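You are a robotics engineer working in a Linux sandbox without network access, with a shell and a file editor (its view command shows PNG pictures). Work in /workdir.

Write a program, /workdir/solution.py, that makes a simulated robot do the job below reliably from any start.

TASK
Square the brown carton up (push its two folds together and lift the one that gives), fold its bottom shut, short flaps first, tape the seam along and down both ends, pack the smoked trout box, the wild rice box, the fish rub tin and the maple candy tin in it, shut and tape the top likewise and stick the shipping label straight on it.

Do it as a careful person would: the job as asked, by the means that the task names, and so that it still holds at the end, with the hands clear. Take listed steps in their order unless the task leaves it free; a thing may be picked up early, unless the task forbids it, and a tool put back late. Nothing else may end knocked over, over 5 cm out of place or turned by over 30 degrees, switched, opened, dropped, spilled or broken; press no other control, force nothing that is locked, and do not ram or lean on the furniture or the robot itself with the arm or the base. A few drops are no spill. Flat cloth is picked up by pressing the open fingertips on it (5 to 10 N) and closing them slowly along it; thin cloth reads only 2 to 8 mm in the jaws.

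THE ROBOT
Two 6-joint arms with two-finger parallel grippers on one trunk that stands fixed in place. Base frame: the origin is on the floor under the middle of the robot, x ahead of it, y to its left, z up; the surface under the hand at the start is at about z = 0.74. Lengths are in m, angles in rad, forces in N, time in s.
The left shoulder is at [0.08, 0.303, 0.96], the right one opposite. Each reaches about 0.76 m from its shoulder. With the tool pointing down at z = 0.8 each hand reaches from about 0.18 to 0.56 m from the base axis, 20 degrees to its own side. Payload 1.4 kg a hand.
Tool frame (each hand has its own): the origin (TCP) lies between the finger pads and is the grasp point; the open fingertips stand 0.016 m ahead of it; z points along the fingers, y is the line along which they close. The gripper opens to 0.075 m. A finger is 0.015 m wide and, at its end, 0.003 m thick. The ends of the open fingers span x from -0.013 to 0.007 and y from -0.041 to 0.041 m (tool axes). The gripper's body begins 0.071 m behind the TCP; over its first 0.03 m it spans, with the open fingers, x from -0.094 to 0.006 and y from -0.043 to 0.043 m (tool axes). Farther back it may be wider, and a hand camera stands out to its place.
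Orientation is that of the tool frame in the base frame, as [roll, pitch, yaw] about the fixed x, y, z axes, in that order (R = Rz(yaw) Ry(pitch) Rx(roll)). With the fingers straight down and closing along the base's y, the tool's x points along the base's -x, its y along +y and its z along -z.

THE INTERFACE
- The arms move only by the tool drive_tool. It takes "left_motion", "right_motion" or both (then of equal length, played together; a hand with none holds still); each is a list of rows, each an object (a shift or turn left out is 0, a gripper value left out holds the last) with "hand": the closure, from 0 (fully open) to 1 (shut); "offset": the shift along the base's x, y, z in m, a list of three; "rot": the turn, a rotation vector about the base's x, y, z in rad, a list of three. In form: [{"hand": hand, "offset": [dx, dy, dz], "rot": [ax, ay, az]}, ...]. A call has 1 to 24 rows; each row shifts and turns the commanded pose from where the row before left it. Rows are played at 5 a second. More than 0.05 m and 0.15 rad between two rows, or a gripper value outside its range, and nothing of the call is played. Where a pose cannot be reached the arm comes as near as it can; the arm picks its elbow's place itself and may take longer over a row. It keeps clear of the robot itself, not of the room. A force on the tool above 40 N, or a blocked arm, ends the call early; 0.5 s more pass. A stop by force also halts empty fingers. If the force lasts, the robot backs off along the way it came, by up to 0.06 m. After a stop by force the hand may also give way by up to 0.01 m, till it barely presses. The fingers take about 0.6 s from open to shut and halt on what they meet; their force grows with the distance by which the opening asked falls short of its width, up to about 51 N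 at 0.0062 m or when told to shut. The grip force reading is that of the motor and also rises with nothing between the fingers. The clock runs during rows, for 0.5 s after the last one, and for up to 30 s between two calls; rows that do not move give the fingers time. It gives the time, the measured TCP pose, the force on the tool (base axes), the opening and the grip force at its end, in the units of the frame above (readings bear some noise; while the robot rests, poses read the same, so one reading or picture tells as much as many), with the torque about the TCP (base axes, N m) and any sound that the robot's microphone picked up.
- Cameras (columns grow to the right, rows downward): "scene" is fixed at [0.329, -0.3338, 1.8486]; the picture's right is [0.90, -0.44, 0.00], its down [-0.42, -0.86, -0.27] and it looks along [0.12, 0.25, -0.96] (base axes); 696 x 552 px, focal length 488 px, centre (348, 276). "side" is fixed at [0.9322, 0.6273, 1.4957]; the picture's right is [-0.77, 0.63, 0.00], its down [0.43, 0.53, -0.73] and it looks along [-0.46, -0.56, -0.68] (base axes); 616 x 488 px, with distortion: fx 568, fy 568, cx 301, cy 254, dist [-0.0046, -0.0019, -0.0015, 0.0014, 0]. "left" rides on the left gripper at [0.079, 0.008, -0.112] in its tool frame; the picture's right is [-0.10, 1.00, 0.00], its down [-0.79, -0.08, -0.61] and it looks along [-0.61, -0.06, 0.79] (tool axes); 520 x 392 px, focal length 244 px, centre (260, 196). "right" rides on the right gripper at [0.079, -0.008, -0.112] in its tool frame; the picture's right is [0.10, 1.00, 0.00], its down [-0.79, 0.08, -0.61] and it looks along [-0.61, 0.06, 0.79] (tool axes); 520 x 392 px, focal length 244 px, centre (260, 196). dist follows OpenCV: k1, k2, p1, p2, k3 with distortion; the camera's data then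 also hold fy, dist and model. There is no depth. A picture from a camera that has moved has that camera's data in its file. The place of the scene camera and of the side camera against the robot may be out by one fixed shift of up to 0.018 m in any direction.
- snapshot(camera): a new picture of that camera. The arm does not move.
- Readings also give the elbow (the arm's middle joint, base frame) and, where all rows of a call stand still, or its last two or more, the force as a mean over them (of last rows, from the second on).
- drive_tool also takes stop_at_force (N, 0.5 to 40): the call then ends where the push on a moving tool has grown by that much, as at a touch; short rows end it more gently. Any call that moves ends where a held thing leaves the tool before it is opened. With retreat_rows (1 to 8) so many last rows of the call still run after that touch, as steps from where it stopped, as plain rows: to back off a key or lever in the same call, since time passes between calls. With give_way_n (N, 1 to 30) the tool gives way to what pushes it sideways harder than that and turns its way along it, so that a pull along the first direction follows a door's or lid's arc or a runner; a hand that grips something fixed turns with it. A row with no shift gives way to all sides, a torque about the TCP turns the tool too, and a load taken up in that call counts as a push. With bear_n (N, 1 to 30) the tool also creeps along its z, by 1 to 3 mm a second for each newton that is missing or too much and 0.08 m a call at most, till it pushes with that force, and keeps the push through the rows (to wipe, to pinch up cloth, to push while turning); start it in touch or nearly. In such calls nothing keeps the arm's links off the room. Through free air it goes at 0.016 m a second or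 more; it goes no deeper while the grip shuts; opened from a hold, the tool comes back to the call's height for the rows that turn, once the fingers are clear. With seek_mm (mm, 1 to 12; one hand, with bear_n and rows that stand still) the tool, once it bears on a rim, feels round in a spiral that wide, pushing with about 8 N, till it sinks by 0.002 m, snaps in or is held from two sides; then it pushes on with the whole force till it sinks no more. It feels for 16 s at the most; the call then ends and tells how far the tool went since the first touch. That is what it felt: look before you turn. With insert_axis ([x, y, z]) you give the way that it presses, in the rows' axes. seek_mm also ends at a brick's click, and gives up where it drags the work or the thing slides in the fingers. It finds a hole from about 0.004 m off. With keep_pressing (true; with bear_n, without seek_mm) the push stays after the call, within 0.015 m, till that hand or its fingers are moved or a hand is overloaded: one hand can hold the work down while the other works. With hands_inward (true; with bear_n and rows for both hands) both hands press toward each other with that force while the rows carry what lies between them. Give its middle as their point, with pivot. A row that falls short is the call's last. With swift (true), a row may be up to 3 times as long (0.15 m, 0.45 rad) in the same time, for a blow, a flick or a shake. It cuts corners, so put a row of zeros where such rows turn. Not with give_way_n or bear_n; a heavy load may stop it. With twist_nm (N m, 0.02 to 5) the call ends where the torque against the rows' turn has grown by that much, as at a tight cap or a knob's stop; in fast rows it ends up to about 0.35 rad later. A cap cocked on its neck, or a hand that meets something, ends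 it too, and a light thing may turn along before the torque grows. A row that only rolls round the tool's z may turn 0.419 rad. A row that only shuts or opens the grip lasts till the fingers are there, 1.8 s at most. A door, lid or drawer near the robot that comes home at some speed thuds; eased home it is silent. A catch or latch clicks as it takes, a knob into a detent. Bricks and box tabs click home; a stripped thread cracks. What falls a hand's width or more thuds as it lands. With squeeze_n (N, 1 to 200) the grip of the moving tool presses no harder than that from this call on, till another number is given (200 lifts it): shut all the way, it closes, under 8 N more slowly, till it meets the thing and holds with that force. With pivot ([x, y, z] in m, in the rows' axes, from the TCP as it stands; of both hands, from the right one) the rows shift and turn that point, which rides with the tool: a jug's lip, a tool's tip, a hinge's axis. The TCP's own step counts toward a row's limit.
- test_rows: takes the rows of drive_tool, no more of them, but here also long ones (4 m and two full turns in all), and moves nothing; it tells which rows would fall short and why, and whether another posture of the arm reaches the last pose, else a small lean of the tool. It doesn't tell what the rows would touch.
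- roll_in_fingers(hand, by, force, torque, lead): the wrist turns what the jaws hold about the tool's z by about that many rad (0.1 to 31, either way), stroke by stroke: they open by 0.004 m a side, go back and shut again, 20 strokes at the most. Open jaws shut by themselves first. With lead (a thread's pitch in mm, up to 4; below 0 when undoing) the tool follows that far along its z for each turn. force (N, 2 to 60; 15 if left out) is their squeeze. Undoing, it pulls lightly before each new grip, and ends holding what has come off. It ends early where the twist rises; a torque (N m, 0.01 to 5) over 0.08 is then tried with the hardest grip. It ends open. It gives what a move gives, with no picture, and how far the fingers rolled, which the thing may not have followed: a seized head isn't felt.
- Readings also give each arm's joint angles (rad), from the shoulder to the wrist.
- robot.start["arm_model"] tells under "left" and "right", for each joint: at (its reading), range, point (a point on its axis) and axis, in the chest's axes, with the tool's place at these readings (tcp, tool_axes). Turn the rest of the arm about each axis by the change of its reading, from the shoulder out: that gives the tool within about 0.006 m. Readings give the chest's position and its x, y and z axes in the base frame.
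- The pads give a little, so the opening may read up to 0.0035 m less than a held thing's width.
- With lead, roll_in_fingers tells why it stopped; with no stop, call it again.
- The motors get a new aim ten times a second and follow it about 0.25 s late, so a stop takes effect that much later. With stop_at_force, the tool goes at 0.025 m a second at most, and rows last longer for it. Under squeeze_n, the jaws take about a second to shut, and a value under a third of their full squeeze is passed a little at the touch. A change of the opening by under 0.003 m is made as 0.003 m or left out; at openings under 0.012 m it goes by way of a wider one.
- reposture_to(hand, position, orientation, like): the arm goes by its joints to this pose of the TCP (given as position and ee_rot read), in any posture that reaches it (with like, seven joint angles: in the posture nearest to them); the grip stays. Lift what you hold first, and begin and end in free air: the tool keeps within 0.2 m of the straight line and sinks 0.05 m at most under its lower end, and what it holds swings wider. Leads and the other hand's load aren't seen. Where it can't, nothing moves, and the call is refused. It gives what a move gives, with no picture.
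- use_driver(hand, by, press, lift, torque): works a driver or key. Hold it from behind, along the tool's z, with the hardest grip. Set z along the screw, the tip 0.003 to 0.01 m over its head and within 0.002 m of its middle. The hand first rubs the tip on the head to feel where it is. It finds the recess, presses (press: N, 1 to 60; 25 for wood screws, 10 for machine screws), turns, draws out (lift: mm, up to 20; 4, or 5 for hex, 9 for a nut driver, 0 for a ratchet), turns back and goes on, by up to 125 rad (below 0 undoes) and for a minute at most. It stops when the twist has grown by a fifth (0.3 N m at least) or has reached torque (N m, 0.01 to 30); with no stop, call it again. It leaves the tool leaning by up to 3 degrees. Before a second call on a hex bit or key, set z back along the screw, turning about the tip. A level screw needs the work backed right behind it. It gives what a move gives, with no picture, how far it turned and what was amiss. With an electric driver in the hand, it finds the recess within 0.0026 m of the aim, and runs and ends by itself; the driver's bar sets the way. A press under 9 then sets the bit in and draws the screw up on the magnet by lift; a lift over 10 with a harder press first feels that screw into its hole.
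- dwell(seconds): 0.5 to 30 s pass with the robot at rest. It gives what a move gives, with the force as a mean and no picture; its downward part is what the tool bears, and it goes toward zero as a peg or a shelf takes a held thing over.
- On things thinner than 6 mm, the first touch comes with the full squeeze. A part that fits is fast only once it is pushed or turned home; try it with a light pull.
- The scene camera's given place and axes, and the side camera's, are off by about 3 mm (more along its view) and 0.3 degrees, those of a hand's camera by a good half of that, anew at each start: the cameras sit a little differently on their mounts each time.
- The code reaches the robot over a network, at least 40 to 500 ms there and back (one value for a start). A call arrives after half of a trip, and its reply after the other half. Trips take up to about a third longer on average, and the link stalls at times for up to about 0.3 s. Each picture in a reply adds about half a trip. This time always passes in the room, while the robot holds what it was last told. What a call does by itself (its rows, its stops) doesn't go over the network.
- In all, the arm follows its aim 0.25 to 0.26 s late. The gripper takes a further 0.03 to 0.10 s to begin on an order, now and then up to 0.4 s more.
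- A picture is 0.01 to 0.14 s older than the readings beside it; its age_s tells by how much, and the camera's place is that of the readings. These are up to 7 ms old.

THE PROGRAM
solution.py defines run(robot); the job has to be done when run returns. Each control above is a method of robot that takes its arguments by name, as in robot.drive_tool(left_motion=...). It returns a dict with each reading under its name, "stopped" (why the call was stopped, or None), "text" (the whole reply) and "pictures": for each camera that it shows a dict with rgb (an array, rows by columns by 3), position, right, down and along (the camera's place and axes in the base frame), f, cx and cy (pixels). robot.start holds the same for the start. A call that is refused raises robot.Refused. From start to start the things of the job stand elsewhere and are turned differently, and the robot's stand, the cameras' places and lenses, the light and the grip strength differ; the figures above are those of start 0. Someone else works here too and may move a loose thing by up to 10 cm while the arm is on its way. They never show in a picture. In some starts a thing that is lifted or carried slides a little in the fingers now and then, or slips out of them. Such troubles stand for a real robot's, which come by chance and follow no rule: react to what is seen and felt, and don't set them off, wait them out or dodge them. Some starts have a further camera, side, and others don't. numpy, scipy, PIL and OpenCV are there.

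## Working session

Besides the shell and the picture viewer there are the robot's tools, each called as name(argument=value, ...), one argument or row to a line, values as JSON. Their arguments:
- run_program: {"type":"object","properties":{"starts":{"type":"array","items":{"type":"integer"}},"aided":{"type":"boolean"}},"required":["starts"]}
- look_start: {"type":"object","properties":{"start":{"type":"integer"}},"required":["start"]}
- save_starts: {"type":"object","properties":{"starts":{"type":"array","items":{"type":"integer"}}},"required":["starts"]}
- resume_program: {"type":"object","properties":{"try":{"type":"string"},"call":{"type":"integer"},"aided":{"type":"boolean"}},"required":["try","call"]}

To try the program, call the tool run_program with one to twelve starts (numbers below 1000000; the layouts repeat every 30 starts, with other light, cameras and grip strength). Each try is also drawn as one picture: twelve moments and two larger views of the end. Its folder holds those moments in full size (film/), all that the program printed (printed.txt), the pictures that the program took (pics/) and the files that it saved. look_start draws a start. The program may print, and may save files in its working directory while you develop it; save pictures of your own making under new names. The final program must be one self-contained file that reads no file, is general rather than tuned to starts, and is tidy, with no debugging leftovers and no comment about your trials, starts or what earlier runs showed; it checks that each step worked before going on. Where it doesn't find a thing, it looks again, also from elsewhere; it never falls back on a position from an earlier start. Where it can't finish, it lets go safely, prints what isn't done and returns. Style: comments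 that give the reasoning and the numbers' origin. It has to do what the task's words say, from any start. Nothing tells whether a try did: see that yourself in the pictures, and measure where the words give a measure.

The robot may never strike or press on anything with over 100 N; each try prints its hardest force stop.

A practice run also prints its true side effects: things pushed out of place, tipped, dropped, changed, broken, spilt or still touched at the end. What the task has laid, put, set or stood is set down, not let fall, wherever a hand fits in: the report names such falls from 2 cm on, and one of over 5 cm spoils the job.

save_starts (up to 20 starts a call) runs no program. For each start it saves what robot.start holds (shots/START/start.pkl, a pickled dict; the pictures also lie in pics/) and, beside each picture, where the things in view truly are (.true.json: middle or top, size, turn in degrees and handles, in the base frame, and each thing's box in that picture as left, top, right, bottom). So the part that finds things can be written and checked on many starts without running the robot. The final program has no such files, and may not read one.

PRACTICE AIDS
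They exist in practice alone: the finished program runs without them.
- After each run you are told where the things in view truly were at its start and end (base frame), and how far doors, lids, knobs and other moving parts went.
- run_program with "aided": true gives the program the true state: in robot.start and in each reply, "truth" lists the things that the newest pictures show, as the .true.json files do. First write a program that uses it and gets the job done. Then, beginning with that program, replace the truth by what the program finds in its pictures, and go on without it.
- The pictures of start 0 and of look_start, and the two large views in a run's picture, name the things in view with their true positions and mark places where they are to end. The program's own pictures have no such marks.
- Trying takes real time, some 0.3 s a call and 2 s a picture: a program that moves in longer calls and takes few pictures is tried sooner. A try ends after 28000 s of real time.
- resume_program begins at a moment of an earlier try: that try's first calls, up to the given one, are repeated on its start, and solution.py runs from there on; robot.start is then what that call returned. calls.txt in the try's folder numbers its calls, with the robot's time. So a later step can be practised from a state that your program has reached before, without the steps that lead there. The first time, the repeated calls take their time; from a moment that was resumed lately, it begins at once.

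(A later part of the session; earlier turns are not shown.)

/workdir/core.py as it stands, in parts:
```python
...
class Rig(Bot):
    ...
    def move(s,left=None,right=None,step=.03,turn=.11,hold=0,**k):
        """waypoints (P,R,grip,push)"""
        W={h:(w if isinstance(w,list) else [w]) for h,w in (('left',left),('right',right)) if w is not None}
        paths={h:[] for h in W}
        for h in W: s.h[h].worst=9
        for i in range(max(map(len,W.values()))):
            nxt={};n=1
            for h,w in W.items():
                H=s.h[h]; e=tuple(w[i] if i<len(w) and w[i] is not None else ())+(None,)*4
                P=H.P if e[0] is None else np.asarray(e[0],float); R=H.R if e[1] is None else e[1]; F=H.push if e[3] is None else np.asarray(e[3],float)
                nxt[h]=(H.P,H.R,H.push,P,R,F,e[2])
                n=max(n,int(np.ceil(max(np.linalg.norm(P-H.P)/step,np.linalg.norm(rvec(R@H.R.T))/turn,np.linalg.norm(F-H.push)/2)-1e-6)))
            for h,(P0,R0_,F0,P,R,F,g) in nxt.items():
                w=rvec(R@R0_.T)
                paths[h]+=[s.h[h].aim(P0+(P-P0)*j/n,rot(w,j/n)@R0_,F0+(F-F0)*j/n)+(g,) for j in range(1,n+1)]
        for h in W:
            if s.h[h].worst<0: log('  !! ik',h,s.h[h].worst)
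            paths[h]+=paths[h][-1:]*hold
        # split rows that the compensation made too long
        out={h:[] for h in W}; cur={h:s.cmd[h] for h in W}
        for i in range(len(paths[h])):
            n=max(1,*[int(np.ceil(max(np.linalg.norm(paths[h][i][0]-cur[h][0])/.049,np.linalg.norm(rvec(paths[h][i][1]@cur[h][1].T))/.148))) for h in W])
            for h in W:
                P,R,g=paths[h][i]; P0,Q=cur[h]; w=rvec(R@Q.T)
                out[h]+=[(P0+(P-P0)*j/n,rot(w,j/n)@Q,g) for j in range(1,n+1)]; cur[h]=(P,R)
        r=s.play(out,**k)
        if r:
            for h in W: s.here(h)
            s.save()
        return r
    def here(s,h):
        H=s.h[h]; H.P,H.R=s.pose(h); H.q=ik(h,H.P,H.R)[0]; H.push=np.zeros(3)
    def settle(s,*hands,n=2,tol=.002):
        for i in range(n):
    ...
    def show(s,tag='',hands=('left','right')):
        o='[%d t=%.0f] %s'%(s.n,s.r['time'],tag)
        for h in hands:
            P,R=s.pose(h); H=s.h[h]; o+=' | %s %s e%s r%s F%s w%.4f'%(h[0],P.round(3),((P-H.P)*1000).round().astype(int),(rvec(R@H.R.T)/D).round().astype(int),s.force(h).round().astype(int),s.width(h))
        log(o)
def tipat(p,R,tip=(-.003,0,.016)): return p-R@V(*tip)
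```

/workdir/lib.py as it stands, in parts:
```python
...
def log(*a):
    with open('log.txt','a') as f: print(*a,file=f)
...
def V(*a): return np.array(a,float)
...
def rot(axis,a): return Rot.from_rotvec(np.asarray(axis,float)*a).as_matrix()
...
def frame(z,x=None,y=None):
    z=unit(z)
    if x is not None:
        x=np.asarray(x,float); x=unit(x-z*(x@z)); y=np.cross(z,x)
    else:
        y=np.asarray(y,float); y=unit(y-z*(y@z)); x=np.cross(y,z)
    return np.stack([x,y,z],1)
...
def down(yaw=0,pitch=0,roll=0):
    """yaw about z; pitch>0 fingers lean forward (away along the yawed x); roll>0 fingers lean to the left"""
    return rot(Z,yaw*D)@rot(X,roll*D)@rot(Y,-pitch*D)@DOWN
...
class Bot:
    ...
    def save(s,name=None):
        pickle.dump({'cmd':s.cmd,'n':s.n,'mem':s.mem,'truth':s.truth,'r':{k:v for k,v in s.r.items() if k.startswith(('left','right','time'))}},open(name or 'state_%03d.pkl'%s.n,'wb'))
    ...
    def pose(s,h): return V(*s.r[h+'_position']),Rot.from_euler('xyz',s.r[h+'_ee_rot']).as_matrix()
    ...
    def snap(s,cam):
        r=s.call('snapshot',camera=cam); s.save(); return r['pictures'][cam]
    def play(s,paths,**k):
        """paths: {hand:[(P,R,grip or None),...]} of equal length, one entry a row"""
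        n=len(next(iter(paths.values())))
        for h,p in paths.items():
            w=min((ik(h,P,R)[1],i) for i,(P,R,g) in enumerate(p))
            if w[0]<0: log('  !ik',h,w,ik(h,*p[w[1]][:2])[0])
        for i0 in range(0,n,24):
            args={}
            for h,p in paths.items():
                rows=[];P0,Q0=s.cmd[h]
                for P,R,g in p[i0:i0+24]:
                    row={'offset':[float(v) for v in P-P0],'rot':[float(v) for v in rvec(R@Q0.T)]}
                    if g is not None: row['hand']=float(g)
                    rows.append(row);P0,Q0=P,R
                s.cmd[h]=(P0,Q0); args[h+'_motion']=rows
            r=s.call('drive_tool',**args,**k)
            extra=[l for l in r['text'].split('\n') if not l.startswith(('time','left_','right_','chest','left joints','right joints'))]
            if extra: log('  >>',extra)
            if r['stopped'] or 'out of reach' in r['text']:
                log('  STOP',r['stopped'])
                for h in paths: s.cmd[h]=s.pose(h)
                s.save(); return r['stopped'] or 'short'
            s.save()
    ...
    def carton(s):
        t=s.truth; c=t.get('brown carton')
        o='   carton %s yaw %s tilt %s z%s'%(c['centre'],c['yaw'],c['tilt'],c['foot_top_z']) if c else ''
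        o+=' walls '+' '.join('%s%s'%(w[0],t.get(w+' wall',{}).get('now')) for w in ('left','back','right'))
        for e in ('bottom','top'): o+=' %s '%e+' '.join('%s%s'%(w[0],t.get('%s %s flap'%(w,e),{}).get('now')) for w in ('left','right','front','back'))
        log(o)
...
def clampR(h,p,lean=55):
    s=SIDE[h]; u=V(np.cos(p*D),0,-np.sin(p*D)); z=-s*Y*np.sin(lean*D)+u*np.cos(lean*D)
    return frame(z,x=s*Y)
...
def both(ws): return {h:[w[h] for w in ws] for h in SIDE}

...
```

```bash
cd /workdir; ./last
```

```text
/workdir/runs/017_start17
[45 t=69]  | l [0.487 0.095 0.824] e[ 0 -1  1] r[ 0 -1  0] F[-1 10  2] w0.0750 | r [ 0.472 -0.158  0.83 ] e[-3  1 -2] r[0 0 0] F[ 2 -9 -1] w0.0000
      A-lw [-4. -5.  2.] B-rw [-8. -3. -1.] axis [-1.0, 0.0, 0.0] wall 91.4
[46 t=70]  | l [0.479 0.096 0.849] e[-4 -1 -9] r[0 2 0] F[ 3  7 -4] w0.0750 | r [ 0.465 -0.157  0.861] e[-5  2 -6] r[0 2 0] F[ 0 -8 -2] w0.0000
      A-lw [-4. -6.  4.] B-rw [-7. -3.  1.] axis [-1.0, -0.01, 0.04] wall 89.0
[47 t=71]  | l [0.476 0.094 0.864] e[-5 -2 -9] r[ 1  1 -1] F[-1  8 -3] w0.0750 | r [ 0.465 -0.158  0.879] e[-3  1 -4] r[0 0 0] F[-3 -9 -2] w0.0000
      A-lw [-2. -5.  5.] B-rw [-7. -3.  2.] axis [-0.99, -0.02, 0.17] wall 87.5
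[48 t=72]  | l [0.464 0.076 0.892] e[-15 -20   4] r[-2  0 -6] F[ 0  3 -2] w0.0750 | r [ 0.458 -0.142  0.9  ] e[-9 17  2] r[2 1 3] F[ 3 -3 -2] w0.0000
      A-lw [ 10. -26.  77.] B-rw [-6. -4. -1.] axis [-0.99, -0.11, 0.0] wall 47.2
[49 t=74]  | l [0.458 0.07  0.918] e[-14 -27  11] r[-4 -1 -7] F[-2  0 -2] w0.0750 | r [ 0.449 -0.137  0.922] e[-13  22   4] r[3 2 3] F[ 0  0 -2] w0.0000
      A-lw [ 10. -34. 103.] B-rw [-6. -6.  5.] axis [-1.0, -0.09, 0.0] wall 46.5
[50 t=75]  | l [0.45  0.068 0.929] e[-11 -28  17] r[-5 -2 -6] F[-4  1  1] w0.0750 | r [ 0.442 -0.137  0.932] e[-11  22   7] r[4 1 3] F[-3 -2 -2] w0.0000
      A-lw [  6. -40. 112.] B-rw [-7. -8. 17.] axis [-1.0, -0.07, 0.0] wall 53.7
[51 t=77]  | l [0.441 0.068 0.932] e[ -9 -28  16] r[-5 -1 -5] F[-5  0  0] w0.0750 | r [ 0.434 -0.135  0.942] e[-10  25  12] r[5 1 3] F[ 0  1 -1] w0.0000
      A-lw [ -2. -64. 115.] B-rw [-10. -10. 111.] axis [-1.0, -0.03, 0.0] wall 79.7
[52 t=79]  | l [0.44  0.064 0.924] e[  1 -32  28] r[-9 -3 -2] F[-4 -2  2] w0.0750 | r [ 0.428 -0.133  0.926] e[-8 27 15] r[6 1 2] F[-3  0  0] w0.0000
      A-lw [ -0. -51. 112.] B-rw [-18.   7.  99.] axis [-1.0, -0.03, 0.0] wall 68.1
[54 t=81]  | l [0.437 0.062 0.888] e[ -2 -34  23] r[-10  -2  -2] F[-5 -2  3] w0.0750 | r [ 0.43  -0.133  0.895] e[-7 27 16] r[6 1 2] F[1 0 1] w0.0000
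      A-lw [  4. -76.  94.] B-rw [-16. -16.  87.] axis [-1.0, -0.07, 0.0] wall 44.3
[55 t=84]  | l [0.442 0.156 0.962] e[ 2  0 -2] r[0 0 0] F[5 0 0] w0.0750 | r [ 0.434 -0.22   0.975] e[-1  0 -3] r[0 0 0] F[0 0 0] w0.0000
   carton [0.441, 0.122, 0.742] yaw -80.0 tilt 0 z[0.74, 0.743] walls l54.1 b125.9 r44.3 bottom l0.0 r-0.0 f0.9 b0.1 top l1.1 r-0.0 f0.7 b0.1
```

```bash
cd /workdir; cat runs/005*/log.txt 2>/dev/null| cut -c1-200 | head -50; cat runs/005*/printed.txt | cut -c1-200 | head -40; echo; cat runs/006*/log.txt runs/007*/log.txt | cut -c1-200
```

```text
[1 t=3]  | l [0.479 0.143 0.777] e[ 4 -1  5] r[ 1 -1  0] F[-1  0  2] w0.0000 | r [ 0.478 -0.294  0.789] e[ 3 -1  6] r[ 0 -1  0] F[2 0 1] w0.0000
[3 t=4]  | l [0.478 0.144 0.766] e[4 0 4] r[ 1 -1  0] F[-2  0  2] w0.0000 | r [ 0.479 -0.291  0.777] e[ 5  1 11] r[ 0 -1  0] F[-2  2  3] w0.0000
[4 t=5]  | l [0.478 0.144 0.762] e[4 0 5] r[ 1 -1  0] F[-1  0  2] w0.0000 | r [ 0.479 -0.289  0.775] e[ 5  3 14] r[ 1 -1  0] F[0 0 4] w0.0000
[5 t=6]  | l [0.478 0.144 0.757] e[3 0 5] r[ 0 -1  0] F[-2  1  2] w0.0000 | r [ 0.481 -0.287  0.771] e[ 7  5 15] r[ 2 -2  1] F[-1  0  5] w0.0000
[6 t=6]  | l [0.477 0.144 0.752] e[3 0 5] r[ 1 -1  0] F[1 0 2] w0.0000 | r [ 0.482 -0.286  0.77 ] e[ 8  6 19] r[ 2 -2  1] F[0 0 6] w0.0000
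[7 t=7]  | l [0.474 0.129 0.753] e[0 1 3] r[0 0 0] F[-2  1  1] w0.0000 | r [ 0.482 -0.279  0.765] e[ 8  0 11] r[ 1 -2  0] F[ 2 -1  3] w0.0000
   carton [0.48, 0.002, 0.742] yaw -90.0 tilt 0 z[0.74, 0.743] walls l2.0 b178.0 r2.0 bottom l0.0 r-0.0 f0.0 b0.0 top l0.0 r-0.0 fNone b0.0
[8 t=8]  | l [0.474 0.124 0.753] e[-1  3  3] r[0 0 0] F[-2  1  1] w0.0000 | r [ 0.482 -0.277  0.764] e[ 8 -2 10] r[ 0 -2  0] F[ 2 -2  3] w0.0000
   carton [0.48, 0.004, 0.742] yaw -90.0 tilt 0 z[0.74, 0.744] walls l2.0 b178.0 r2.0 bottom l0.0 r-0.0 f0.0 b0.0 top l0.0 r-0.0 fNone b0.0
[9 t=9]  | l [0.474 0.124 0.752] e[0 8 2] r[0 0 0] F[-3  3  3] w0.0000 | r [ 0.482 -0.276  0.764] e[ 8 -6 10] r[ 0 -2  0] F[-1 -3  4] w0.0000
   carton [0.48, 0.004, 0.742] yaw -90.0 tilt 0 z[0.74, 0.744] walls l2.0 b178.0 r2.0 bottom l0.0 r-0.0 f0.0 b0.0 top l0.0 r-0.0 fNone b0.0
[12 t=10] 5 | l [0.475 0.124 0.753] e[0 7 3] r[0 0 0] F[-2  3  2] w0.0000 | r [ 0.48  -0.277  0.765] e[ 6 -5 -2] r[ 0 -1  0] F[ 3 -2 -1] w0.0000
   carton [0.481, 0.003, 0.742] yaw -90.0 tilt 0 z[0.74, 0.743] walls l2.0 b178.0 r2.0 bottom l0.0 r-0.0 f0.0 b0.0 top l0.0 r-0.0 fNone b0.0
[13 t=11] 10 | l [0.474 0.123 0.753] e[0 6 3] r[0 0 0] F[-2  2  2] w0.0000 | r [ 0.475 -0.277  0.772] e[ 0 -6 -8] r[-1  0  0] F[ 0 -2 -2] w0.0000
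   carton [0.479, 0.002, 0.744] yaw -91.0 tilt 1 z[0.74, 0.748] walls l2.0 b178.0 r2.0 bottom l0.0 r-0.0 f0.0 b0.0 top l0.0 r-0.0 fNone b0.0
[14 t=12] 20 | l [0.475 0.123 0.753] e[0 6 3] r[0 0 0] F[-1  2  2] w0.0000 | r [ 0.472 -0.275  0.795] e[ -2 -10 -11] r[-1  0 -1] F[-1 -3 -3] w0.0000
   carton [0.478, 0.002, 0.75] yaw -92.0 tilt 4 z[0.74, 0.76] walls l2.0 b178.0 r2.0 bottom l0.0 r-0.0 f0.0 b0.0 top l0.0 r-0.0 fNone b0.0
[15 t=14] 30 | l [0.475 0.123 0.753] e[0 7 3] r[0 0 0] F[-2  4  2] w0.0000 | r [ 0.473 -0.27   0.817] e[ -2 -17 -12] r[-3  0 -1] F[-1 -5 -1] w0.0000
   carton [0.478, 0.003, 0.757] yaw -92.0 tilt 8 z[0.74, 0.773] walls l2.0 b178.0 r2.0 bottom l0.0 r-0.0 f0.0 b0.0 top l0.0 r-0.0 fNone b0.0
[17 t=15] 45 | l [0.476 0.124 0.752] e[1 7 2] r[0 0 0] F[-2  4  4] w0.0000 | r [ 0.478 -0.261  0.848] e[  4 -31 -12] r[-5 -1 -3] F[ 0 -7 -1] w0.0000
   carton [0.481, 0.006, 0.765] yaw -91.0 tilt 12 z[0.74, 0.791] walls l2.0 b178.0 r2.0 bottom l0.0 r-0.0 f0.0 b0.0 top l0.0 r-0.0 fNone b0.0
[18 t=17] 60 | l [0.476 0.126 0.752] e[ 1 10  2] r[0 0 0] F[-2  5  4] w0.0000 | r [ 0.492 -0.247  0.877] e[ 18 -49  -7] r[-8 -3 -5] F[  3 -10   1] w0.0000
   carton [0.485, 0.01, 0.774] yaw -89.0 tilt 17 z[0.74, 0.807] walls l2.0 b178.0 r2.0 bottom l0.0 r-0.0 f0.0 b0.0 top l0.0 r-0.0 fNone b0.0
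[19 t=18] 75 | l [0.476 0.128 0.751] e[ 2 12  1] r[1 0 1] F[-2  5  5] w0.0000 | r [ 0.489 -0.186  0.899] e[ 15 -24   0] r[-5 -3 -3] F[-2 -5  1] w0.0000
   carton [0.485, 0.008, 0.742] yaw -89.0 tilt 0 z[0.74, 0.744] walls l60.5 b119.5 r60.5 bottom l0.0 r-0.0 f0.3 b0.0 top l0.0 r-0.0 fNone b0.0
[20 t=20] 90 | l [0.476 0.128 0.751] e[ 2 12  1] r[1 0 1] F[-4  5  5] w0.0000 | r [ 0.49  -0.13   0.919] e[16 -9 15] r[ 0 -4 -2] F[ 1 -4  5] w0.0000
   carton [0.486, 0.008, 0.743] yaw -88.0 tilt 1 z[0.74, 0.745] walls l82.8 b97.3 r82.8 bottom l0.0 r-0.0 f0.3 b0.0 top l0.0 r-0.0 fNone b0.0
[22 t=21] 100 | l [0.476 0.128 0.751] e[ 2 12  1] r[1 0 1] F[-2  5  4] w0.0000 | r [ 0.488 -0.097  0.921] e[14 -3 19] r[ 1 -4 -1] F[-2 -2  3] w0.0000
   carton [0.486, 0.008, 0.743] yaw -88.0 tilt 1 z[0.74, 0.746] walls l95.2 b84.8 r95.2 bottom l0.0 r-0.0 f0.3 b0.0 top l0.0 r-0.0 fNone b0.0
[23 t=23]  | l [0.474 0.122 0.751] e[0 6 1] r[1 0 0] F[-1  2  1] w0.0000 | r [ 0.475 -0.206  0.908] e[ 1  1 -5] r[0 0 0] F[2 0 0] w0.0000
   carton [0.482, 0.001, 0.742] yaw -90.0 tilt 0 z[0.74, 0.743] walls l31.4 b148.6 r31.4 bottom l0.0 r-0.0 f0.3 b-0.0 top l0.0 r-0.0 fNone b-0.0
   carton [0.482, 0.001, 0.742] yaw -90.0 tilt 0 z[0.74, 0.743] walls l31.4 b148.6 r31.4 bottom l0.0 r-0.0 f0.3 b-0.0 top l0.0 r-0.0 fNone b-0.0

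[23 t=22]  | l [0.476 0.128 0.751] e[ 2 12  1] r[1 0 1] F[-2  4  4] w0.0000 | r [ 0.489 -0.071  0.914] e[14 -4 22] r[ 2 -4 -1] F[-2 -2  5] w0.0000
   carton [0.488, -0.002, 0.745] yaw -88.0 tilt 2 z[0.74, 0.749] walls l109.0 b71.0 r109.0 bottom l0.0 r-0.0 f0.3 b0.0 top l0.0 r-0.0 fNone b0.0
[24 t=25]  | l [0.292 0.359 0.957] e[-2  0 -5] r[0 1 0] F[ 1  0 -3] w0.0000 | r [ 0.485 -0.064  0.912] e[10  3 20] r[ 2 -4  0] F[-2 -2  4] w0.0000
   carton [0.487, -0.003, 0.742] yaw -87.0 tilt 0 z[0.74, 0.743] walls l110.5 b69.5 r110.5 bottom l0.0 r-0.0 f0.3 b0.0 top l0.0 r-0.0 f0.1 b0.0
[25 t=26] 125 | l [0.292 0.359 0.957] e[-2  0 -5] r[0 1 0] F[ 1 -1 -1] w0.0000 | r [ 0.479 -0.024  0.89 ] e[ 5  6 17] r[ 3 -2  1] F[-3 -2  2] w0.0000
   carton [0.487, -0.003, 0.742] yaw -87.0 tilt 0 z[0.74, 0.743] walls l128.1 b51.9 r128.1 bottom l0.0 r-0.0 f0.3 b0.0 top l0.0 r-0.0 f0.1 b0.0
   carton [0.487, -0.003, 0.742] yaw -87.0 tilt 0 z[0.74, 0.743] walls l128.1 b51.9 r128.1 bottom l0.0 r-0.0 f0.3 b0.0 top l0.0 r-0.0 f0.1 b0.0
[28 t=30] 140 | l [0.292 0.359 0.957] e[-2  0 -5] r[0 1 0] F[ 1  0 -1] w0.0000 | r [ 0.481 -0.002  0.876] e[ 7  3 25] r[ 3 -2  0] F[-4 -4  5] w0.0000
   carton [0.49, 0.002, 0.742] yaw -88.0 tilt 0 z[0.74, 0.743] walls l135.0 b45.0 r135.0 bottom l0.0 r-0.0 f0.3 b0.0 top l0.0 r-0.0 f0.1 b0.0
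   carton [0.49, 0.002, 0.742] yaw -88.0 tilt 0 z[0.74, 0.743] walls l135.0 b45.0 r135.0 bottom l0.0 r-0.0 f0.3 b0.0 top l0.0 r-0.0 f0.1 b0.0
[31 t=35] 150 | l [0.292 0.359 0.957] e[-2  0 -5] r[0 1 0] F[ 1  0 -1] w0.0000 | r [0.494 0.023 0.875] e[20 10 48] r[ 6 -6  0] F[-6 -6  9] w0.0000
   carton [0.505, 0.027, 0.742] yaw -88.0 tilt 0 z[0.74, 0.743] walls l135.0 b45.0 r135.0 bottom l0.0 r-0.0 f0.3 b0.0 top l0.0 r-0.0 f0.1 b0.0
   carton [0.505, 0.027, 0.742] yaw -88.0 tilt 0 z[0.74, 0.743] walls l135.0 b45.0 r135.0 bottom l0.0 r-0.0 f0.3 b0.0 top l0.0 r-0.0 f0.1 b0.0
[34 t=42] back | l [0.293 0.359 0.958] e[-2  1 -4] r[0 1 0] F[ 1  0 -1] w0.0000 | r [ 0.489 -0.157  0.918] e[15 17 32] r[ 5 -5  1] F[ 1 -1  8] w0.0000
   carton [0.488, -0.02, 0.742] yaw -89.0 tilt 0 z[0.74, 0.744] walls l85.2 b94.8 r85.2 bottom l0.0 r-0.0 f0.3 b0.0 top l0.0 r-0.0 f0.1 b0.0
   carton [0.488, -0.02, 0.742] yaw -89.0 tilt 0 z[0.74, 0.744] walls l84.9 b95.1 r84.9 bottom l0.0 r-0.0 f0.3 b0.0 top l0.0 r-0.0 f0.1 b0.0
[37 t=49]  | l [0.293 0.36  0.958] e[-2  1 -4] r[0 1 0] F[ 1 -1 -1] w0.0000 | r [ 0.397 -0.257  0.961] e[ 3  0 -2] r[0 0 0] F[3 1 1] w0.0000
   carton [0.484, -0.021, 0.742] yaw -91.0 tilt 0 z[0.74, 0.743] walls l84.9 b100.6 r79.4 bottom l-0.0 r-0.0 f0.3 b0.0 top lNone r-0.0 f0.1 b0.0
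   carton [0.484, -0.021, 0.742] yaw -91.0 tilt 0 z[0.74, 0.743] walls l84.9 b100.6 r79.4 bottom l-0.0 r-0.0 f0.3 b0.0 top lNone r-0.0 f0.1 b0.0
```

```bash
cd /workdir; cat > st.py <<'E'
from core import *
TZ=.74
def park(b):
    b.move(left=[(V(.30,.36,.97),down(10,10),None,np.zeros(3))],right=[(V(.30,-.36,.97),down(-10,10),None,np.zeros(3))],step=.045,turn=.14)
def look(b):
    b.snap('scene'); b.snap('side')
O=np.zeros(3)
TIP=V(.002,0,.016)
def square(b,o,h):
    H=rot(Z,h*D); a=H@Y; o=V(o[0],o[1],TZ)
    RL=H@frame((.3,-.55,-.78),x=-X); RR=H@frame((.3,.5,-.8),x=-X)
    def L(d,z,F): return (tipat(o+a*(.112+d)+Z*z,RL,TIP),RL,1,F)
    def Rr(phi,r,F,dz=0):
        R=rot(H@X,0)@RR
        return (tipat(o-a*(.11+r*np.cos(phi*D))+Z*(r*np.sin(phi*D)+dz),R,TIP),R,1,F)
    b.move(left=[L(.012,.10,O),L(.012,.015,O)],right=[Rr(0,.175,O,.10),Rr(0,.175,O,.015)]); b.settle('left','right'); b.show('over')
    b.move(left=[L(.012,0,-Z*2),L(0,0,-Z*2),L(0,0,-Z*3-a*7)],right=[Rr(0,.175,-Z*1),Rr(0,.162,-Z*1),Rr(0,.162,a*7)],step=.008); b.show('push'); b.carton()
    for phi,r,N in ((15,.162,8),(30,.16,8),(45,.155,6),(60,.15,4.5),(80,.148,3.5),(100,.148,3)):
        b.move(left=[L(0,0,-Z*3-a*N)],right=[Rr(phi,r,a*N+Z*.7)],step=.012); b.show(phi); b.carton()
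    b.move(right=[Rr(106,.150,a*3-Z*3)],step=.01)
    b.move(left=[L(.012,0,O),L(.06,.06,O),L(.14,.18,O)]); b.show(); b.carton()
    for phi in (120,133):
        b.move(right=[Rr(phi,.155,a*2.5-Z*4)],step=.012); b.show(phi); b.carton()
    b.move(right=[Rr(phi,.155,a*2.5-Z*4)],hold=3)
    b.move(right=[Rr(120,.158,a*1.5-Z*2),Rr(105,.16,a*1-Z),Rr(90,.16,O),Rr(75,.162,O),Rr(60,.2,O),Rr(60,.24,O)],step=.015); b.show(); b.carton()
def grip(c,a,gap,N,lam=62,h=0,w=0):
    H=rot(Z,h*D); y=H@Y
    RA=H@clampR('left',28+a,lam); RB=H@frame(rot(Y,a*.45*D)@V(.45,.75,-.5),x=-X)
    return dict(left=(tipat(c+y*(.112+gap),RA,(-.013,0,.016)),RA,0,-y*N+Z*w),right=(tipat(c-y*(.112+gap),RB),RB,1,y*N+Z*w))
def rel(b):
    t=b.truth; l,r=V(*t['left wall']['centre']),V(*t['right wall']['centre'])
    P,R=b.pose('left'); A=P+R@V(-.013,0,.016); P,R=b.pose('right'); B=P+R@V(-.003,0,.016)
    log('      A-lw',((A-l)*1000).round(),'B-rw',((B-r)*1000).round(),'axis',t['right wall']['axis'],'wall',t['right wall']['now'],t['left wall']['now'])
E
cat > solution.py <<'E'
import sys; sys.path.insert(0,'/workdir')
from st import *
def run(robot):
    b=Rig(robot); park(b); look(b)
    c=b.truth['brown carton']; square(b,c['centre'],c['yaw']+90); park(b); look(b); b.carton()
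    t=b.truth; c=(V(*t['left wall']['centre'])+V(*t['right wall']['centre']))/2+Z*.004; h=t['brown carton']['yaw']+90
    N=8
    b.move(**both([grip(c+Z*.12,0,.04,0,h=h),grip(c,0,.025,0,h=h)])); b.settle('left','right'); b.snap('left'); b.snap('side')
    b.move(**both([grip(c,0,0,0,h=h),grip(c,0,0,N,h=h)]),step=.01); b.show(); rel(b)
    c0=c; c1=V(.42,-.02,0)
    for f,z,a in ((0,.86,0),(.1,.875,8),(.2,.89,16),(.4,.91,30),(.6,.915,45),(.8,.92,60),(1,.90,90)):
        c=c0+(c1-c0)*f; c[2]=z; b.move(**both([grip(c,a,0,N,h=h*(1-f),w=.6)]),step=.015,turn=.08); b.show(); rel(b)
    b.snap('side')
    c[2]=.868; b.move(**both([grip(c,a,0,N)]),step=.01); b.show(); rel(b)
    b.move(**both([grip(c,a,0,0),grip(c,a,.03,0),grip(c+Z*.1,a-30,.06,0)]),step=.015); b.show(); b.snap('side'); b.carton()
E
```

```text
(no output)
```

run_program(
  starts=[12,0],
  aided=true,
)

```text
start 12: the program ran to its end; ended at 70 s after 40 calls; force stops 2, the hardest at 46 N; side effects: none; picture: runs/018_start12/film.png
truly, at the start (base frame, m): brown carton middle [0.43, 0.05, 0.742], turned -90.0 degrees; smoked trout box middle [0.292, 0.349, 0.754], turned 48.0 degrees; brown carton inside top [0.385, 0.05, 0.823], turned -90.0 degrees; wild rice box middle [0.604, 0.256, 0.758], turned -47.0 degrees; fish rub tin middle [0.402, 0.338, 0.759], turned 66.0 degrees; maple candy tin middle [0.419, 0.21, 0.759], turned -169.0 degrees; shipping label middle [0.435, -0.48, 0.815], turned -90.0 degrees; brown carton back bottom flap middle [0.339, -0.11, 0.751], turned to 0.0 degrees (shut 90.0, open 0.0); brown carton right bottom flap middle [0.343, -0.14, 0.745], turned to -0.0 degrees (shut 90.0, open 0.0); brown carton front bottom flap middle [0.339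, 0.05, 0.742], turned to 0.0 degrees (shut 90.0, open 0.0); brown carton left bottom flap middle [0.343, 0.08, 0.748], turned to 0.0 degrees (shut 90.0, open 0.0); brown carton back wall middle [0.43, -0.11, 0.751], turned to 178.0 degrees (shut 90.0, open 0.0); brown carton right wall middle [0.43, -0.14, 0.745], turned to 2.0 degrees (shut 90.0, open 0.0); brown carton left wall middle [0.43, 0.08, 0.748], turned to 2.0 degrees (shut 90.0, open 0.0); brown carton back top flap middle [0.521, -0.11, 0.751], turned to 0.0 degrees (shut 90.0, open 0.0); brown carton right top flap middle [0.517, -0.14, 0.745], turned to -0.0 degrees (shut 90.0, open 0.0)
truly, at the end (base frame, m): brown carton middle [0.406, 0.027, 0.742], turned -89.0 degrees; smoked trout box middle [0.292, 0.349, 0.754], turned 48.0 degrees; brown carton inside top [0.361, 0.027, 0.823], turned -89.0 degrees; wild rice box middle [0.604, 0.256, 0.758], turned -47.0 degrees; fish rub tin middle [0.402, 0.338, 0.759], turned 66.0 degrees; maple candy tin middle [0.407, 0.257, 0.759], turned 171.0 degrees; shipping label middle [0.435, -0.48, 0.815], turned -90.0 degrees; brown carton right wall middle [0.407, -0.163, 0.745], turned to 2.0 degrees (shut 90.0, open 0.0); brown carton back wall middle [0.407, -0.133, 0.751], turned to 178.0 degrees (shut 90.0, open 0.0); brown carton right bottom flap middle [0.32, -0.164, 0.745], turned to 0.0 degrees (shut 90.0, open 0.0); brown carton back bottom flap middle [0.316, -0.134, 0.751], turned to 0.0 degrees (shut 90.0, open 0.0); brown carton left wall middle [0.405, 0.057, 0.748], turned to 2.0 degrees (shut 90.0, open 0.0); brown carton left bottom flap middle [0.318, 0.057, 0.748], turned to 0.0 degrees (shut 90.0, open 0.0); blue tape gun middle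 [0.438, -0.325, 0.769], turned -13.0 degrees; brown carton back top flap middle [0.498, -0.132, 0.751], turned to 0.0 degrees (shut 90.0, open 0.0); brown carton left top flap middle [0.493, 0.058, 0.748], turned to 0.0 degrees (shut 90.0, open 0.0)
truly, parts that move: brown carton back bottom flap turns from 90 (shut) to 0 (open) degrees: 0 at the start, 0 to 0 on the way, 0 at the end; brown carton right bottom flap turns from 90 (shut) to 0 (open) degrees: -0 at the start, -0 to -0 on the way, 0 at the end; brown carton front bottom flap turns from 90 (shut) to 0 (open) degrees: 0 at the start, 0 to 0.1 on the way, 0.1 at the end; brown carton left bottom flap turns from 90 (shut) to 0 (open) degrees: 0 at the start, 0 to 0 on the way, 0 at the end; brown carton back wall turns from 90 (shut) to 0 (open) degrees: 178 at the start, 178 to 178 on the way, 178 at the end; brown carton right wall turns from 90 (shut) to 0 (open) degrees: 2 at the start, 2 to 2 on the way, 2 at the end; brown carton left wall turns from 90 (shut) to 0 (open) degrees: 2 at the start, 2 to 2 on the way, 2 at the end; brown carton back top flap turns from 90 (shut) to 0 (open) degrees: 0 at the start, 0 to 0 on the way, 0 at the end

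start 0: the program crashed; ended at 42 s after 21 calls; force stops 0; side effects: none; picture: runs/018_start0/film.png
truly, at the start (base frame, m): brown carton middle [0.484, 0.089, 0.742], turned -100.0 degrees; smoked trout box middle [0.32, 0.256, 0.754], turned 103.0 degrees; brown carton inside top [0.441, 0.097, 0.823], turned -100.0 degrees; wild rice box middle [0.38, 0.427, 0.758], turned 137.0 degrees; fish rub tin middle [0.491, 0.428, 0.759], turned 173.0 degrees; maple candy tin middle [0.535, 0.306, 0.759], turned -6.0 degrees; shipping label middle [0.385, -0.496, 0.815], turned -65.0 degrees; brown carton back bottom flap middle [0.366, -0.052, 0.751], turned to 0.0 degrees (shut 90.0, open 0.0); brown carton back wall middle [0.456, -0.068, 0.751], turned to 178.0 degrees (shut 90.0, open 0.0); brown carton front bottom flap middle [0.395, 0.105, 0.742], turned to 0.0 degrees (shut 90.0, open 0.0); brown carton left bottom flap middle [0.404, 0.134, 0.748], turned to 0.0 degrees (shut 90.0, open 0.0); brown carton left wall middle [0.49, 0.119, 0.748], turned to 2.0 degrees (shut 90.0, open 0.0); brown carton back top flap middle [0.546, -0.084, 0.751], turned to 0.0 degrees (shut 90.0, open 0.0); brown carton front top flap middle [0.574, 0.073, 0.742], turned to 0.0 degrees (shut 90.0, open 0.0); brown carton left top flap middle [0.576, 0.104, 0.748], turned to 0.0 degrees (shut 90.0, open 0.0); blue tape gun middle [0.51, -0.295, 0.769], turned -8.0 degrees
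truly, at the end (base frame, m): brown carton middle [0.543, 0.109, 0.742], turned -74.0 degrees; smoked trout box middle [0.32, 0.256, 0.754], turned 103.0 degrees; brown carton inside top [0.5, 0.097, 0.823], turned -74.0 degrees; wild rice box middle [0.38, 0.427, 0.758], turned 137.0 degrees; fish rub tin middle [0.491, 0.428, 0.759], turned 173.0 degrees; maple candy tin middle [0.535, 0.306, 0.759], turned -6.0 degrees; shipping label middle [0.385, -0.496, 0.815], turned -65.0 degrees; label feeder middle [0.409, -0.485, 0.777], turned -65.0 degrees; blue tape gun middle [0.51, -0.295, 0.769], turned -8.0 degrees; brown carton left bottom flap middle [0.45, 0.114, 0.748], turned to 0.2 degrees (shut 90.0, open 0.0); brown carton front bottom flap middle [0.455, 0.084, 0.742], turned to 0.2 degrees (shut 90.0, open 0.0); brown carton left wall middle [0.534, 0.138, 0.748], turned to 2.0 degrees (shut 90.0, open 0.0); brown carton right bottom flap middle [0.511, -0.098, 0.745], turned to 0.1 degrees (shut 90.0, open 0.0); brown carton back bottom flap middle [0.499, -0.07, 0.751], turned to 0.3 degrees (shut 90.0, open 0.0); brown carton left top flap middle [0.618, 0.163, 0.748], turned to 0.1 degrees (shut 90.0, open 0.0)
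truly, parts that move: brown carton back bottom flap turns from 90 (shut) to 0 (open) degrees: 0 at the start, 0 to 0.3 on the way, 0.3 at the end; brown carton back wall turns from 90 (shut) to 0 (open) degrees: 178 at the start, 177.8 to 178 on the way, 178 at the end; brown carton front bottom flap turns from 90 (shut) to 0 (open) degrees: 0 at the start, 0 to 0.3 on the way, 0.2 at the end; brown carton left bottom flap turns from 90 (shut) to 0 (open) degrees: 0 at the start, 0 to 0.2 on the way, 0.2 at the end; brown carton left wall turns from 90 (shut) to 0 (open) degrees: 2 at the start, 2 to 2.2 on the way, 2 at the end; brown carton back top flap turns from 90 (shut) to 0 (open) degrees: 0 at the start, 0 to 0.4 on the way, 0.4 at the end; brown carton front top flap turns from 90 (shut) to 0 (open) degrees: 0 at the start, 0 to 0.3 on the way, 0.3 at the end; brown carton left top flap turns from 90 (shut) to 0 (open) degrees: 0 at the start, 0 to 0.1 on the way, 0.1 at the end
Traceback (most recent call last):
  File "solution.py", line 6, in run
    t=b.truth; c=(V(*t['left wall']['centre'])+V(*t['right wall']['centre']))/2+Z*.004; h=t['brown carton']['yaw']+90
                                                  ~^^^^^^^^^^^^^^
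KeyError: 'right wall'
```

```bash
cd /workdir; cat > last <<'E'
#!/bin/bash
n=$(ls /workdir/runs | tail -1 | cut -d_ -f1); for d in /workdir/runs/${n}_*; do echo $d; cat $d/log.txt | sed 's/ bottom l.*//' | cut -c1-${1:-220}; cat $d/printed.txt | tail -15; done
E
./last
```

```text
/workdir/runs/018_start0
[5 t=8] over | l [0.504 0.221 0.767] e[ 0  0 -1] r[0 0 0] F[ 5  1 -1] w0.0000 | r [ 0.431 -0.2    0.767] e[ 1  0 -1] r[0 0 0] F[ 0 -1  1] w0.0000
[6 t=11] push | l [0.498 0.206 0.753] e[-4 -3  0] r[0 1 0] F[-1  6  4] w0.0000 | r [ 0.435 -0.182  0.755] e[3 5 2] r[ 0 -1  0] F[-2 -6  2] w0.0000
   carton [0.485, 0.09, 0.742] yaw -100.0 tilt 0 z[0.74, 0.744] walls l2.0 b178.0 rNone
[7 t=12] 15 | l [0.498 0.205 0.753] e[-5 -3  0] r[0 0 0] F[-3  5  3] w0.0000 | r [ 0.436 -0.179  0.796] e[2 2 1] r[ 1 -1  0] F[ 0 -6 -2] w0.0000
   carton [0.485, 0.09, 0.753] yaw -100.0 tilt 6 z[0.74, 0.767] walls l2.0 b178.0 rNone
[8 t=14] 30 | l [0.498 0.205 0.753] e[-4 -3  0] r[0 0 0] F[-2  7  2] w0.0000 | r [ 0.443 -0.171  0.835] e[ 7 -8  2] r[-1 -1 -1] F[ -2 -12  -1] w0.0000
   carton [0.487, 0.092, 0.765] yaw -99.0 tilt 12 z[0.74, 0.791] walls l2.0 b178.0 rNone
[9 t=16] 45 | l [0.498 0.207 0.753] e[-4 -2  0] r[0 1 0] F[-2  5  5] w0.0000 | r [ 0.458 -0.162  0.864] e[ 16 -27   1] r[-4 -3 -4] F[ -4 -15   2] w0.0000
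   carton [0.491, 0.095, 0.774] yaw -97.0 tilt 17 z[0.74, 0.808] walls l2.0 b178.0 rNone
[10 t=17] 60 | l [0.499 0.212 0.753] e[-3  4  0] r[1 1 1] F[0 6 5] w0.0000 | r [ 0.477 -0.149  0.887] e[ 29 -48   4] r[-8 -5 -7] F[ -3 -18   4] w0.0000
   carton [0.501, 0.102, 0.781] yaw -94.0 tilt 21 z[0.74, 0.822] walls l2.0 b178.0 rNone
[11 t=19] 80 | l [0.5   0.218 0.753] e[-2  9  0] r[1 1 2] F[0 6 5] w0.0000 | r [ 0.522 -0.119  0.934] e[ 66 -67  35] r[ -8 -13 -12] F[ -4 -21   9] w0.0000
   carton [0.516, 0.114, 0.796] yaw -86.0 tilt 29 z[0.74, 0.851] walls l2.1 b177.9 rNone
  >> ['stops so far: 1', 'stopped in row 5 (right hand): the arm was blocked; the commanded pose is now the measured one']
  STOP stopped in row 5 (right hand): the arm was blocked; the commanded pose is now the measured one
[12 t=22] 100 | l [0.5   0.229 0.753] e[0 0 0] r[0 0 0] F[0 0 0] w0.0000 | r [ 0.579 -0.047  1.012] e[0 0 0] r[0 0 0] F[0 0 1] w0.0000
   carton [0.542, 0.11, 0.746] yaw -74.0 tilt 2 z[0.74, 0.751] walls l2.2 b177.8 rNone
  >> ['stops so far: 1']
  !! ik left -0.009587159706927917
  >> ['stops so far: 1']
[14 t=29]  | l [0.526 0.345 0.927] e[ 0 -2 -6] r[0 1 0] F[8 3 1] w0.0000 | r [0.454 0.023 0.881] e[-14  10 -16] r[1 4 2] F[-3 -2  0] w0.0000
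   carton [0.543, 0.109, 0.742] yaw -74.0 tilt 0 z[0.74, 0.743] walls l2.0 b178.0 rNone
  >> ['stops so far: 1']
[15 t=30] 120 | l [0.527 0.345 0.923] e[  1  -2 -10] r[0 1 0] F[4 2 0] w0.0000 | r [0.458 0.052 0.862] e[-16   3 -26] r[-1  5  2] F[1 0 0] w0.0000
   carton [0.543, 0.109, 0.742] yaw -74.0 tilt 0 z[0.74, 0.743] walls l2.0 b178.0 rNone
  >> ['stops so far: 1']
[16 t=32] 133 | l [0.527 0.345 0.923] e[  1  -2 -10] r[0 1 0] F[4 2 1] w0.0000 | r [0.461 0.08  0.84 ] e[-17   3 -26] r[-1  5  2] F[-5 -4  0] w0.0000
   carton [0.543, 0.109, 0.742] yaw -74.0 tilt 0 z[0.74, 0.743] walls l2.0 b178.0 rNone
  >> ['stops so far: 1']
  >> ['stops so far: 1']
[18 t=38]  | l [0.527 0.345 0.923] e[  0  -1 -10] r[0 1 0] F[4 2 0] w0.0000 | r [ 0.434 -0.144  0.951] e[ -6   1 -10] r[0 3 2] F[-2 -1 -2] w0.0000
   carton [0.543, 0.109, 0.742] yaw -74.0 tilt 0 z[0.74, 0.743] walls l2.0 b178.0 rNone
  >> ['stops so far: 1']
   carton [0.543, 0.109, 0.742] yaw -74.0 tilt 0 z[0.74, 0.743] walls l2.0 b178.0 rNone
Traceback (most recent call last):
  File "solution.py", line 6, in run
    t=b.truth; c=(V(*t['left wall']['centre'])+V(*t['right wall']['centre']))/2+Z*.004; h=t['brown carton']['yaw']+90
                                                  ~^^^^^^^^^^^^^^
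KeyError: 'right wall'
/workdir/runs/018_start12
[6 t=9] over | l [0.435 0.179 0.776] e[ 8 -4  8] r[-1 -2  0] F[ 1 -2  9] w0.0000 | r [ 0.432 -0.238  0.776] e[5 6 8] r[ 1 -1  1] F[-4  1 12] w0.0000
[7 t=11] push | l [0.427 0.152 0.767] e[  0 -20  14] r[-4 -1 -2] F[ 1  1 10] w0.0000 | r [ 0.433 -0.217  0.768] e[ 6 13 14] r[ 3 -1  1] F[-1 -4 10] w0.0000
   carton [0.43, 0.057, 0.746] yaw -90.0 tilt 2 z[0.74, 0.751] walls l2.0 b178.0 r2.0
[8 t=13] 15 | l [0.42  0.148 0.765] e[ -7 -23  12] r[-5  0 -3] F[-1  1 12] w0.0000 | r [ 0.413 -0.202  0.787] e[-14  23  -8] r[3 4 2] F[ 0  1 -1] w0.0000
   carton [0.439, 0.065, 0.742] yaw -96.0 tilt 0 z[0.74, 0.743] walls l2.0 b178.0 r2.0
[9 t=15] 30 | l [0.42  0.147 0.764] e[ -7 -24  12] r[-6  0 -3] F[0 0 9] w0.0000 | r [ 0.416 -0.185  0.827] e[-11  22  -7] r[4 3 2] F[-2  1  0] w0.0000
   carton [0.439, 0.065, 0.742] yaw -96.0 tilt 0 z[0.74, 0.743] walls l2.0 b178.0 r2.0
[10 t=16] 45 | l [0.42  0.149 0.764] e[ -7 -22  11] r[-5  0 -3] F[-1  0 10] w0.0000 | r [ 0.42  -0.163  0.854] e[-7 15 -9] r[2 2 1] F[ 0  0 -2] w0.0000
   carton [0.439, 0.065, 0.742] yaw -96.0 tilt 0 z[0.74, 0.743] walls l2.0 b178.0 r2.0
[11 t=18] 60 | l [0.421 0.149 0.764] e[ -6 -22  11] r[-5  0 -2] F[ 1 -1  9] w0.0000 | r [ 0.424 -0.134  0.872] e[ -3  10 -11] r[1 2 1] F[ 1  0 -2] w0.0000
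   carton [0.439, 0.065, 0.742] yaw -96.0 tilt 0 z[0.74, 0.743] walls l2.0 b178.0 r2.0
[12 t=20] 80 | l [0.421 0.15  0.764] e[ -6 -21  11] r[-5  0 -2] F[-2 -3 11] w0.0000 | r [ 0.428 -0.087  0.891] e[ 0  7 -8] r[0 0 0] F[-3  0  0] w0.0000
   carton [0.439, 0.065, 0.742] yaw -96.0 tilt 0 z[0.74, 0.743] walls l2.0 b178.0 r2.0
[13 t=22] 100 | l [0.421 0.15  0.764] e[ -6 -21  11] r[-5  0 -2] F[-1 -2 11] w0.0000 | r [ 0.43  -0.037  0.891] e[ 3  6 -8] r[ 0 -1  0] F[-3 -3  1] w0.0000
   carton [0.439, 0.065, 0.742] yaw -96.0 tilt 0 z[0.74, 0.743] walls l2.0 b178.0 r2.0
[15 t=26]  | l [0.415 0.317 0.915] e[-13   6 -18] r[1 4 0] F[-1  0 -3] w0.0000 | r [ 0.424 -0.028  0.873] e[ -3  -1 -25] r[-3  1 -1] F[-2 -1  0] w0.0000
   carton [0.439, 0.065, 0.742] yaw -96.0 tilt 0 z[0.74, 0.743] walls l2.0 b178.0 r2.0
[16 t=27] 120 | l [0.415 0.318 0.916] e[-13   7 -17] r[1 4 0] F[ 0 -1 -2] w0.0000 | r [0.421 0.002 0.855] e[ -6  -7 -33] r[-5  2 -1] F[-1 -2  1] w0.0000
   carton [0.439, 0.065, 0.742] yaw -96.0 tilt 0 z[0.74, 0.743] walls l2.0 b178.0 r2.0
[17 t=29] 133 | l [0.415 0.318 0.916] e[-12   7 -17] r[1 4 0] F[ 0 -1  0] w0.0000 | r [0.418 0.027 0.834] e[ -9 -10 -33] r[-5  2 -1] F[-4 -3  1] w0.0000
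   carton [0.439, 0.065, 0.742] yaw -96.0 tilt 0 z[0.74, 0.743] walls l2.0 b178.0 r2.0
[19 t=35]  | l [0.415 0.318 0.916] e[-12   7 -16] r[1 3 0] F[ 0  0 -1] w0.0000 | r [ 0.427 -0.197  0.941] e[  0  -8 -20] r[-3  2 -1] F[ 0  0 -2] w0.0000
   carton [0.439, 0.065, 0.742] yaw -96.0 tilt 0 z[0.74, 0.743] walls l2.0 b178.0 r2.0
   carton [0.439, 0.065, 0.742] yaw -96.0 tilt 0 z[0.74, 0.743] walls l2.0 b178.0 r2.0
  >> ['stops so far: 1, the hardest at 46 N', 'stopped in row 1 (left hand): the force on the tool passed its limit at 46 N (the readings are from after the stop); the commanded pose is now the measured one']
  STOP stopped in row 1 (left hand): the force on the tool passed its limit at 46 N (the readings are from after the stop); the commanded pose is now the measured one
  >> ['stops so far: 2, the hardest at 46 N', 'stopped in row 5 (left hand): the force on the tool passed its limit at 40 N (the readings are from after the stop); the commanded pose is now the measured one']
  STOP stopped in row 5 (left hand): the force on the tool passed its limit at 40 N (the readings are from after the stop); the commanded pose is now the measured one
[29 t=51]  | l [0.468 0.144 0.791] e[0 0 0] r[0 0 0] F[ 0  0 -1] w0.0750 | r [ 0.429 -0.158  0.781] e[0 0 0] r[0 0 0] F[1 1 2] w0.0000
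      A-lw [-5. 34. 45.] B-rw [  5. -20.  30.] axis [-0.99, 0.14, 0.0] wall 2.0 2.0
  >> ['stops so far: 2, the hardest at 46 N']
[30 t=54]  | l [0.401 0.095 0.792] e[-47 -21 -66] r[ 2 20 -5] F[ 3  0 -4] w0.0750 | r [ 0.371 -0.125  0.831] e[-37  11 -36] r[-1 12  3] F[ 1  0 -2] w0.0000
      A-lw [-10.  19.  47.] B-rw [-56.  13.  77.] axis [-0.99, 0.14, 0.0] wall 2.0 2.0
  >> ['stops so far: 2, the hardest at 46 N']
[31 t=55]  | l [0.396 0.095 0.811] e[-49 -22 -62] r[ 2 20 -5] F[-1  0 -3] w0.0750 | r [ 0.371 -0.126  0.847] e[-38  10 -36] r[-1 12  3] F[ 0  1 -1] w0.0000
      A-lw [-14.  18.  66.] B-rw [-57.  12.  92.] axis [-0.99, 0.14, 0.0] wall 2.0 2.0
  >> ['stops so far: 2, the hardest at 46 N']
[32 t=56]  | l [0.393 0.096 0.831] e[-50 -20 -56] r[ 2 20 -4] F[-2 -1 -2] w0.0750 | r [ 0.372 -0.127  0.864] e[-37  11 -34] r[-1 12  3] F[-1  2 -1] w0.0000
      A-lw [-17.  19.  86.] B-rw [-57.  12. 109.] axis [-0.99, 0.14, 0.0] wall 2.0 2.0
  >> ['stops so far: 2, the hardest at 46 N']
[33 t=58]  | l [0.384 0.096 0.857] e[-53 -19 -50] r[ 2 20 -4] F[-1  1 -3] w0.0750 | r [ 0.372 -0.127  0.888] e[-38  12 -31] r[-1 12  3] F[-3  1 -1] w0.0000
      A-lw [-24.  19. 113.] B-rw [-57.  12. 133.] axis [-0.99, 0.14, 0.0] wall 2.0 2.0
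  >> ['stops so far: 2, the hardest at 46 N']
[34 t=60]  | l [0.378 0.095 0.874] e[-53 -19 -37] r[ 2 20 -4] F[-2  0  0] w0.0750 | r [ 0.373 -0.129  0.899] e[-40  12 -25] r[-1 12  3] F[-4  1  0] w0.0000
      A-lw [-29.  18. 130.] B-rw [-59.  10. 143.] axis [-0.99, 0.14, 0.0] wall 2.0 2.0
  >> ['stops so far: 2, the hardest at 46 N']
[35 t=61]  | l [0.373 0.095 0.888] e[-52 -18 -28] r[ 2 20 -3] F[-5 -1  1] w0.0750 | r [ 0.374 -0.13   0.908] e[-40  12 -22] r[ 0 12  2] F[-4  0  0] w0.0000
      A-lw [-32.  17. 143.] B-rw [-59.  10. 152.] axis [-0.99, 0.14, 0.0] wall 2.0 2.0
  >> ['stops so far: 2, the hardest at 46 N']
[36 t=64]  | l [0.373 0.093 0.889] e[-45 -19  -7] r[ 1 20 -2] F[-5 -1  1] w0.0750 | r [ 0.376 -0.13   0.895] e[-41  14 -16] r[ 0 12  2] F[-2  0  0] w0.0000
      A-lw [-30.  16. 143.] B-rw [-59.  10. 139.] axis [-0.99, 0.14, 0.0] wall 2.0 2.0
  >> ['stops so far: 2, the hardest at 46 N']
[38 t=66]  | l [0.369 0.094 0.853] e[-49 -18 -12] r[ 1 20 -3] F[-1  0  1] w0.0750 | r [ 0.375 -0.13   0.863] e[-42  13 -15] r[ 0 12  2] F[0 0 2] w0.0000
      A-lw [-34.  17. 107.] B-rw [-32.  44. 107.] axis [-1.0, -0.01, 0.0] wall 2.0 2.0
  >> ['stops so far: 2, the hardest at 46 N']
[39 t=69]  | l [0.376 0.173 0.929] e[-45   1 -35] r[ 4 21 -1] F[ 2  0 -1] w0.0750 | r [ 0.38  -0.207  0.945] e[-34  -4 -33] r[-4 13  1] F[-1  0 -2] w0.0000
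   carton [0.406, 0.027, 0.742] yaw -89.0 tilt 0 z[0.74, 0.743] walls l2.0 b178.0 r2.0
```

```bash
cd /workdir
python3 - <<'E'
s=open('lib.py').read()
s=s.replace("'chest','left joints'","'chest','stops so far','left joints'")
open('lib.py','w').write(s)
s=open('core.py').read()
s=s.replace("H.push=np.zeros(3)\n    def settle","H.push=np.zeros(3); H.lash*=0; H.trim*=0\n    def settle")
s=s.replace("""            s.save()
        return r""","""            s.save()
            if not k.get('stop_at_force'): raise Exception('stopped')
        return r""")
open('core.py','w').write(s)
E
cat > solution.py <<'E'
import sys; sys.path.insert(0,'/workdir')
from st import *
def trial(b,leanL,leanR,N,edge=False):
    c=b.truth['brown carton']; h=c['yaw']+90; H=rot(Z,h*D); a=H@Y; o=V(*c['centre'][:2],TZ)
    RL=H@down(0,18,-leanL); RR=H@down(0,18,leanR)
    if edge: RR=H@rot(X,leanR*D)@rot(Y,-12*D)@down(-90)
    def L(d,z,F): return (tipat(o+a*(.113+d)+Z*z,RL,TIP),RL,1,F)
    def Rr(d,z,F,be=0): return (tipat(o+a*(.11-(.383+d)*np.cos(be*D))+Z*(z+.383*np.sin(be*D)),RR,V(.007,0,.016) if edge else TIP),RR,1,F)
    b.move(left=[L(.012,.03,O)],right=[Rr(.012,.03,O)]); b.settle('left','right')
    b.move(left=[L(.012,0,-Z*2),L(0,0,-Z*2),L(0,0,-Z*2-a*N)],right=[Rr(.012,0,-Z*1),Rr(0,0,O),Rr(0,0,a*N)],step=.008); b.show('push')
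    out=[]
    for be in (1.5,3,5,7,9,11,13,15,18):
        b.move(right=[Rr(0,0,a*N+Z*(.6+N*np.tan(be*D)),be)],step=.006)
        t=b.truth; out.append((t['brown carton']['tilt'],t['left wall']['now']))
        if out[-1][1]>6: break
    b.show(); log('TRIAL',leanL,leanR,N,edge,out)
    b.move(left=[L(0,0,-Z*2-a*3)],right=[Rr(0,0,a*3,be)])
    b.move(left=[L(0,0,-Z*2-a*3),L(0,0,-Z*2),L(.012,.03,O)],right=[Rr(0,0,a*3,0),Rr(0,0,O),Rr(.012,.03,O)],step=.015); b.carton()
def run(robot):
    b=Rig(robot); park(b); look(b)
    b.move(left=[(V(.48,.22,.88),down(0,18,-20),1)],right=[(V(.43,-.19,.88),down(0,18),1)])
    for k in ((30,0,10),(30,10,10),(15,10,10),(30,-8,10,True),(30,5,16)):
        trial(b,*k)
    b.snap('side')
E
```

```text
(no output)
```

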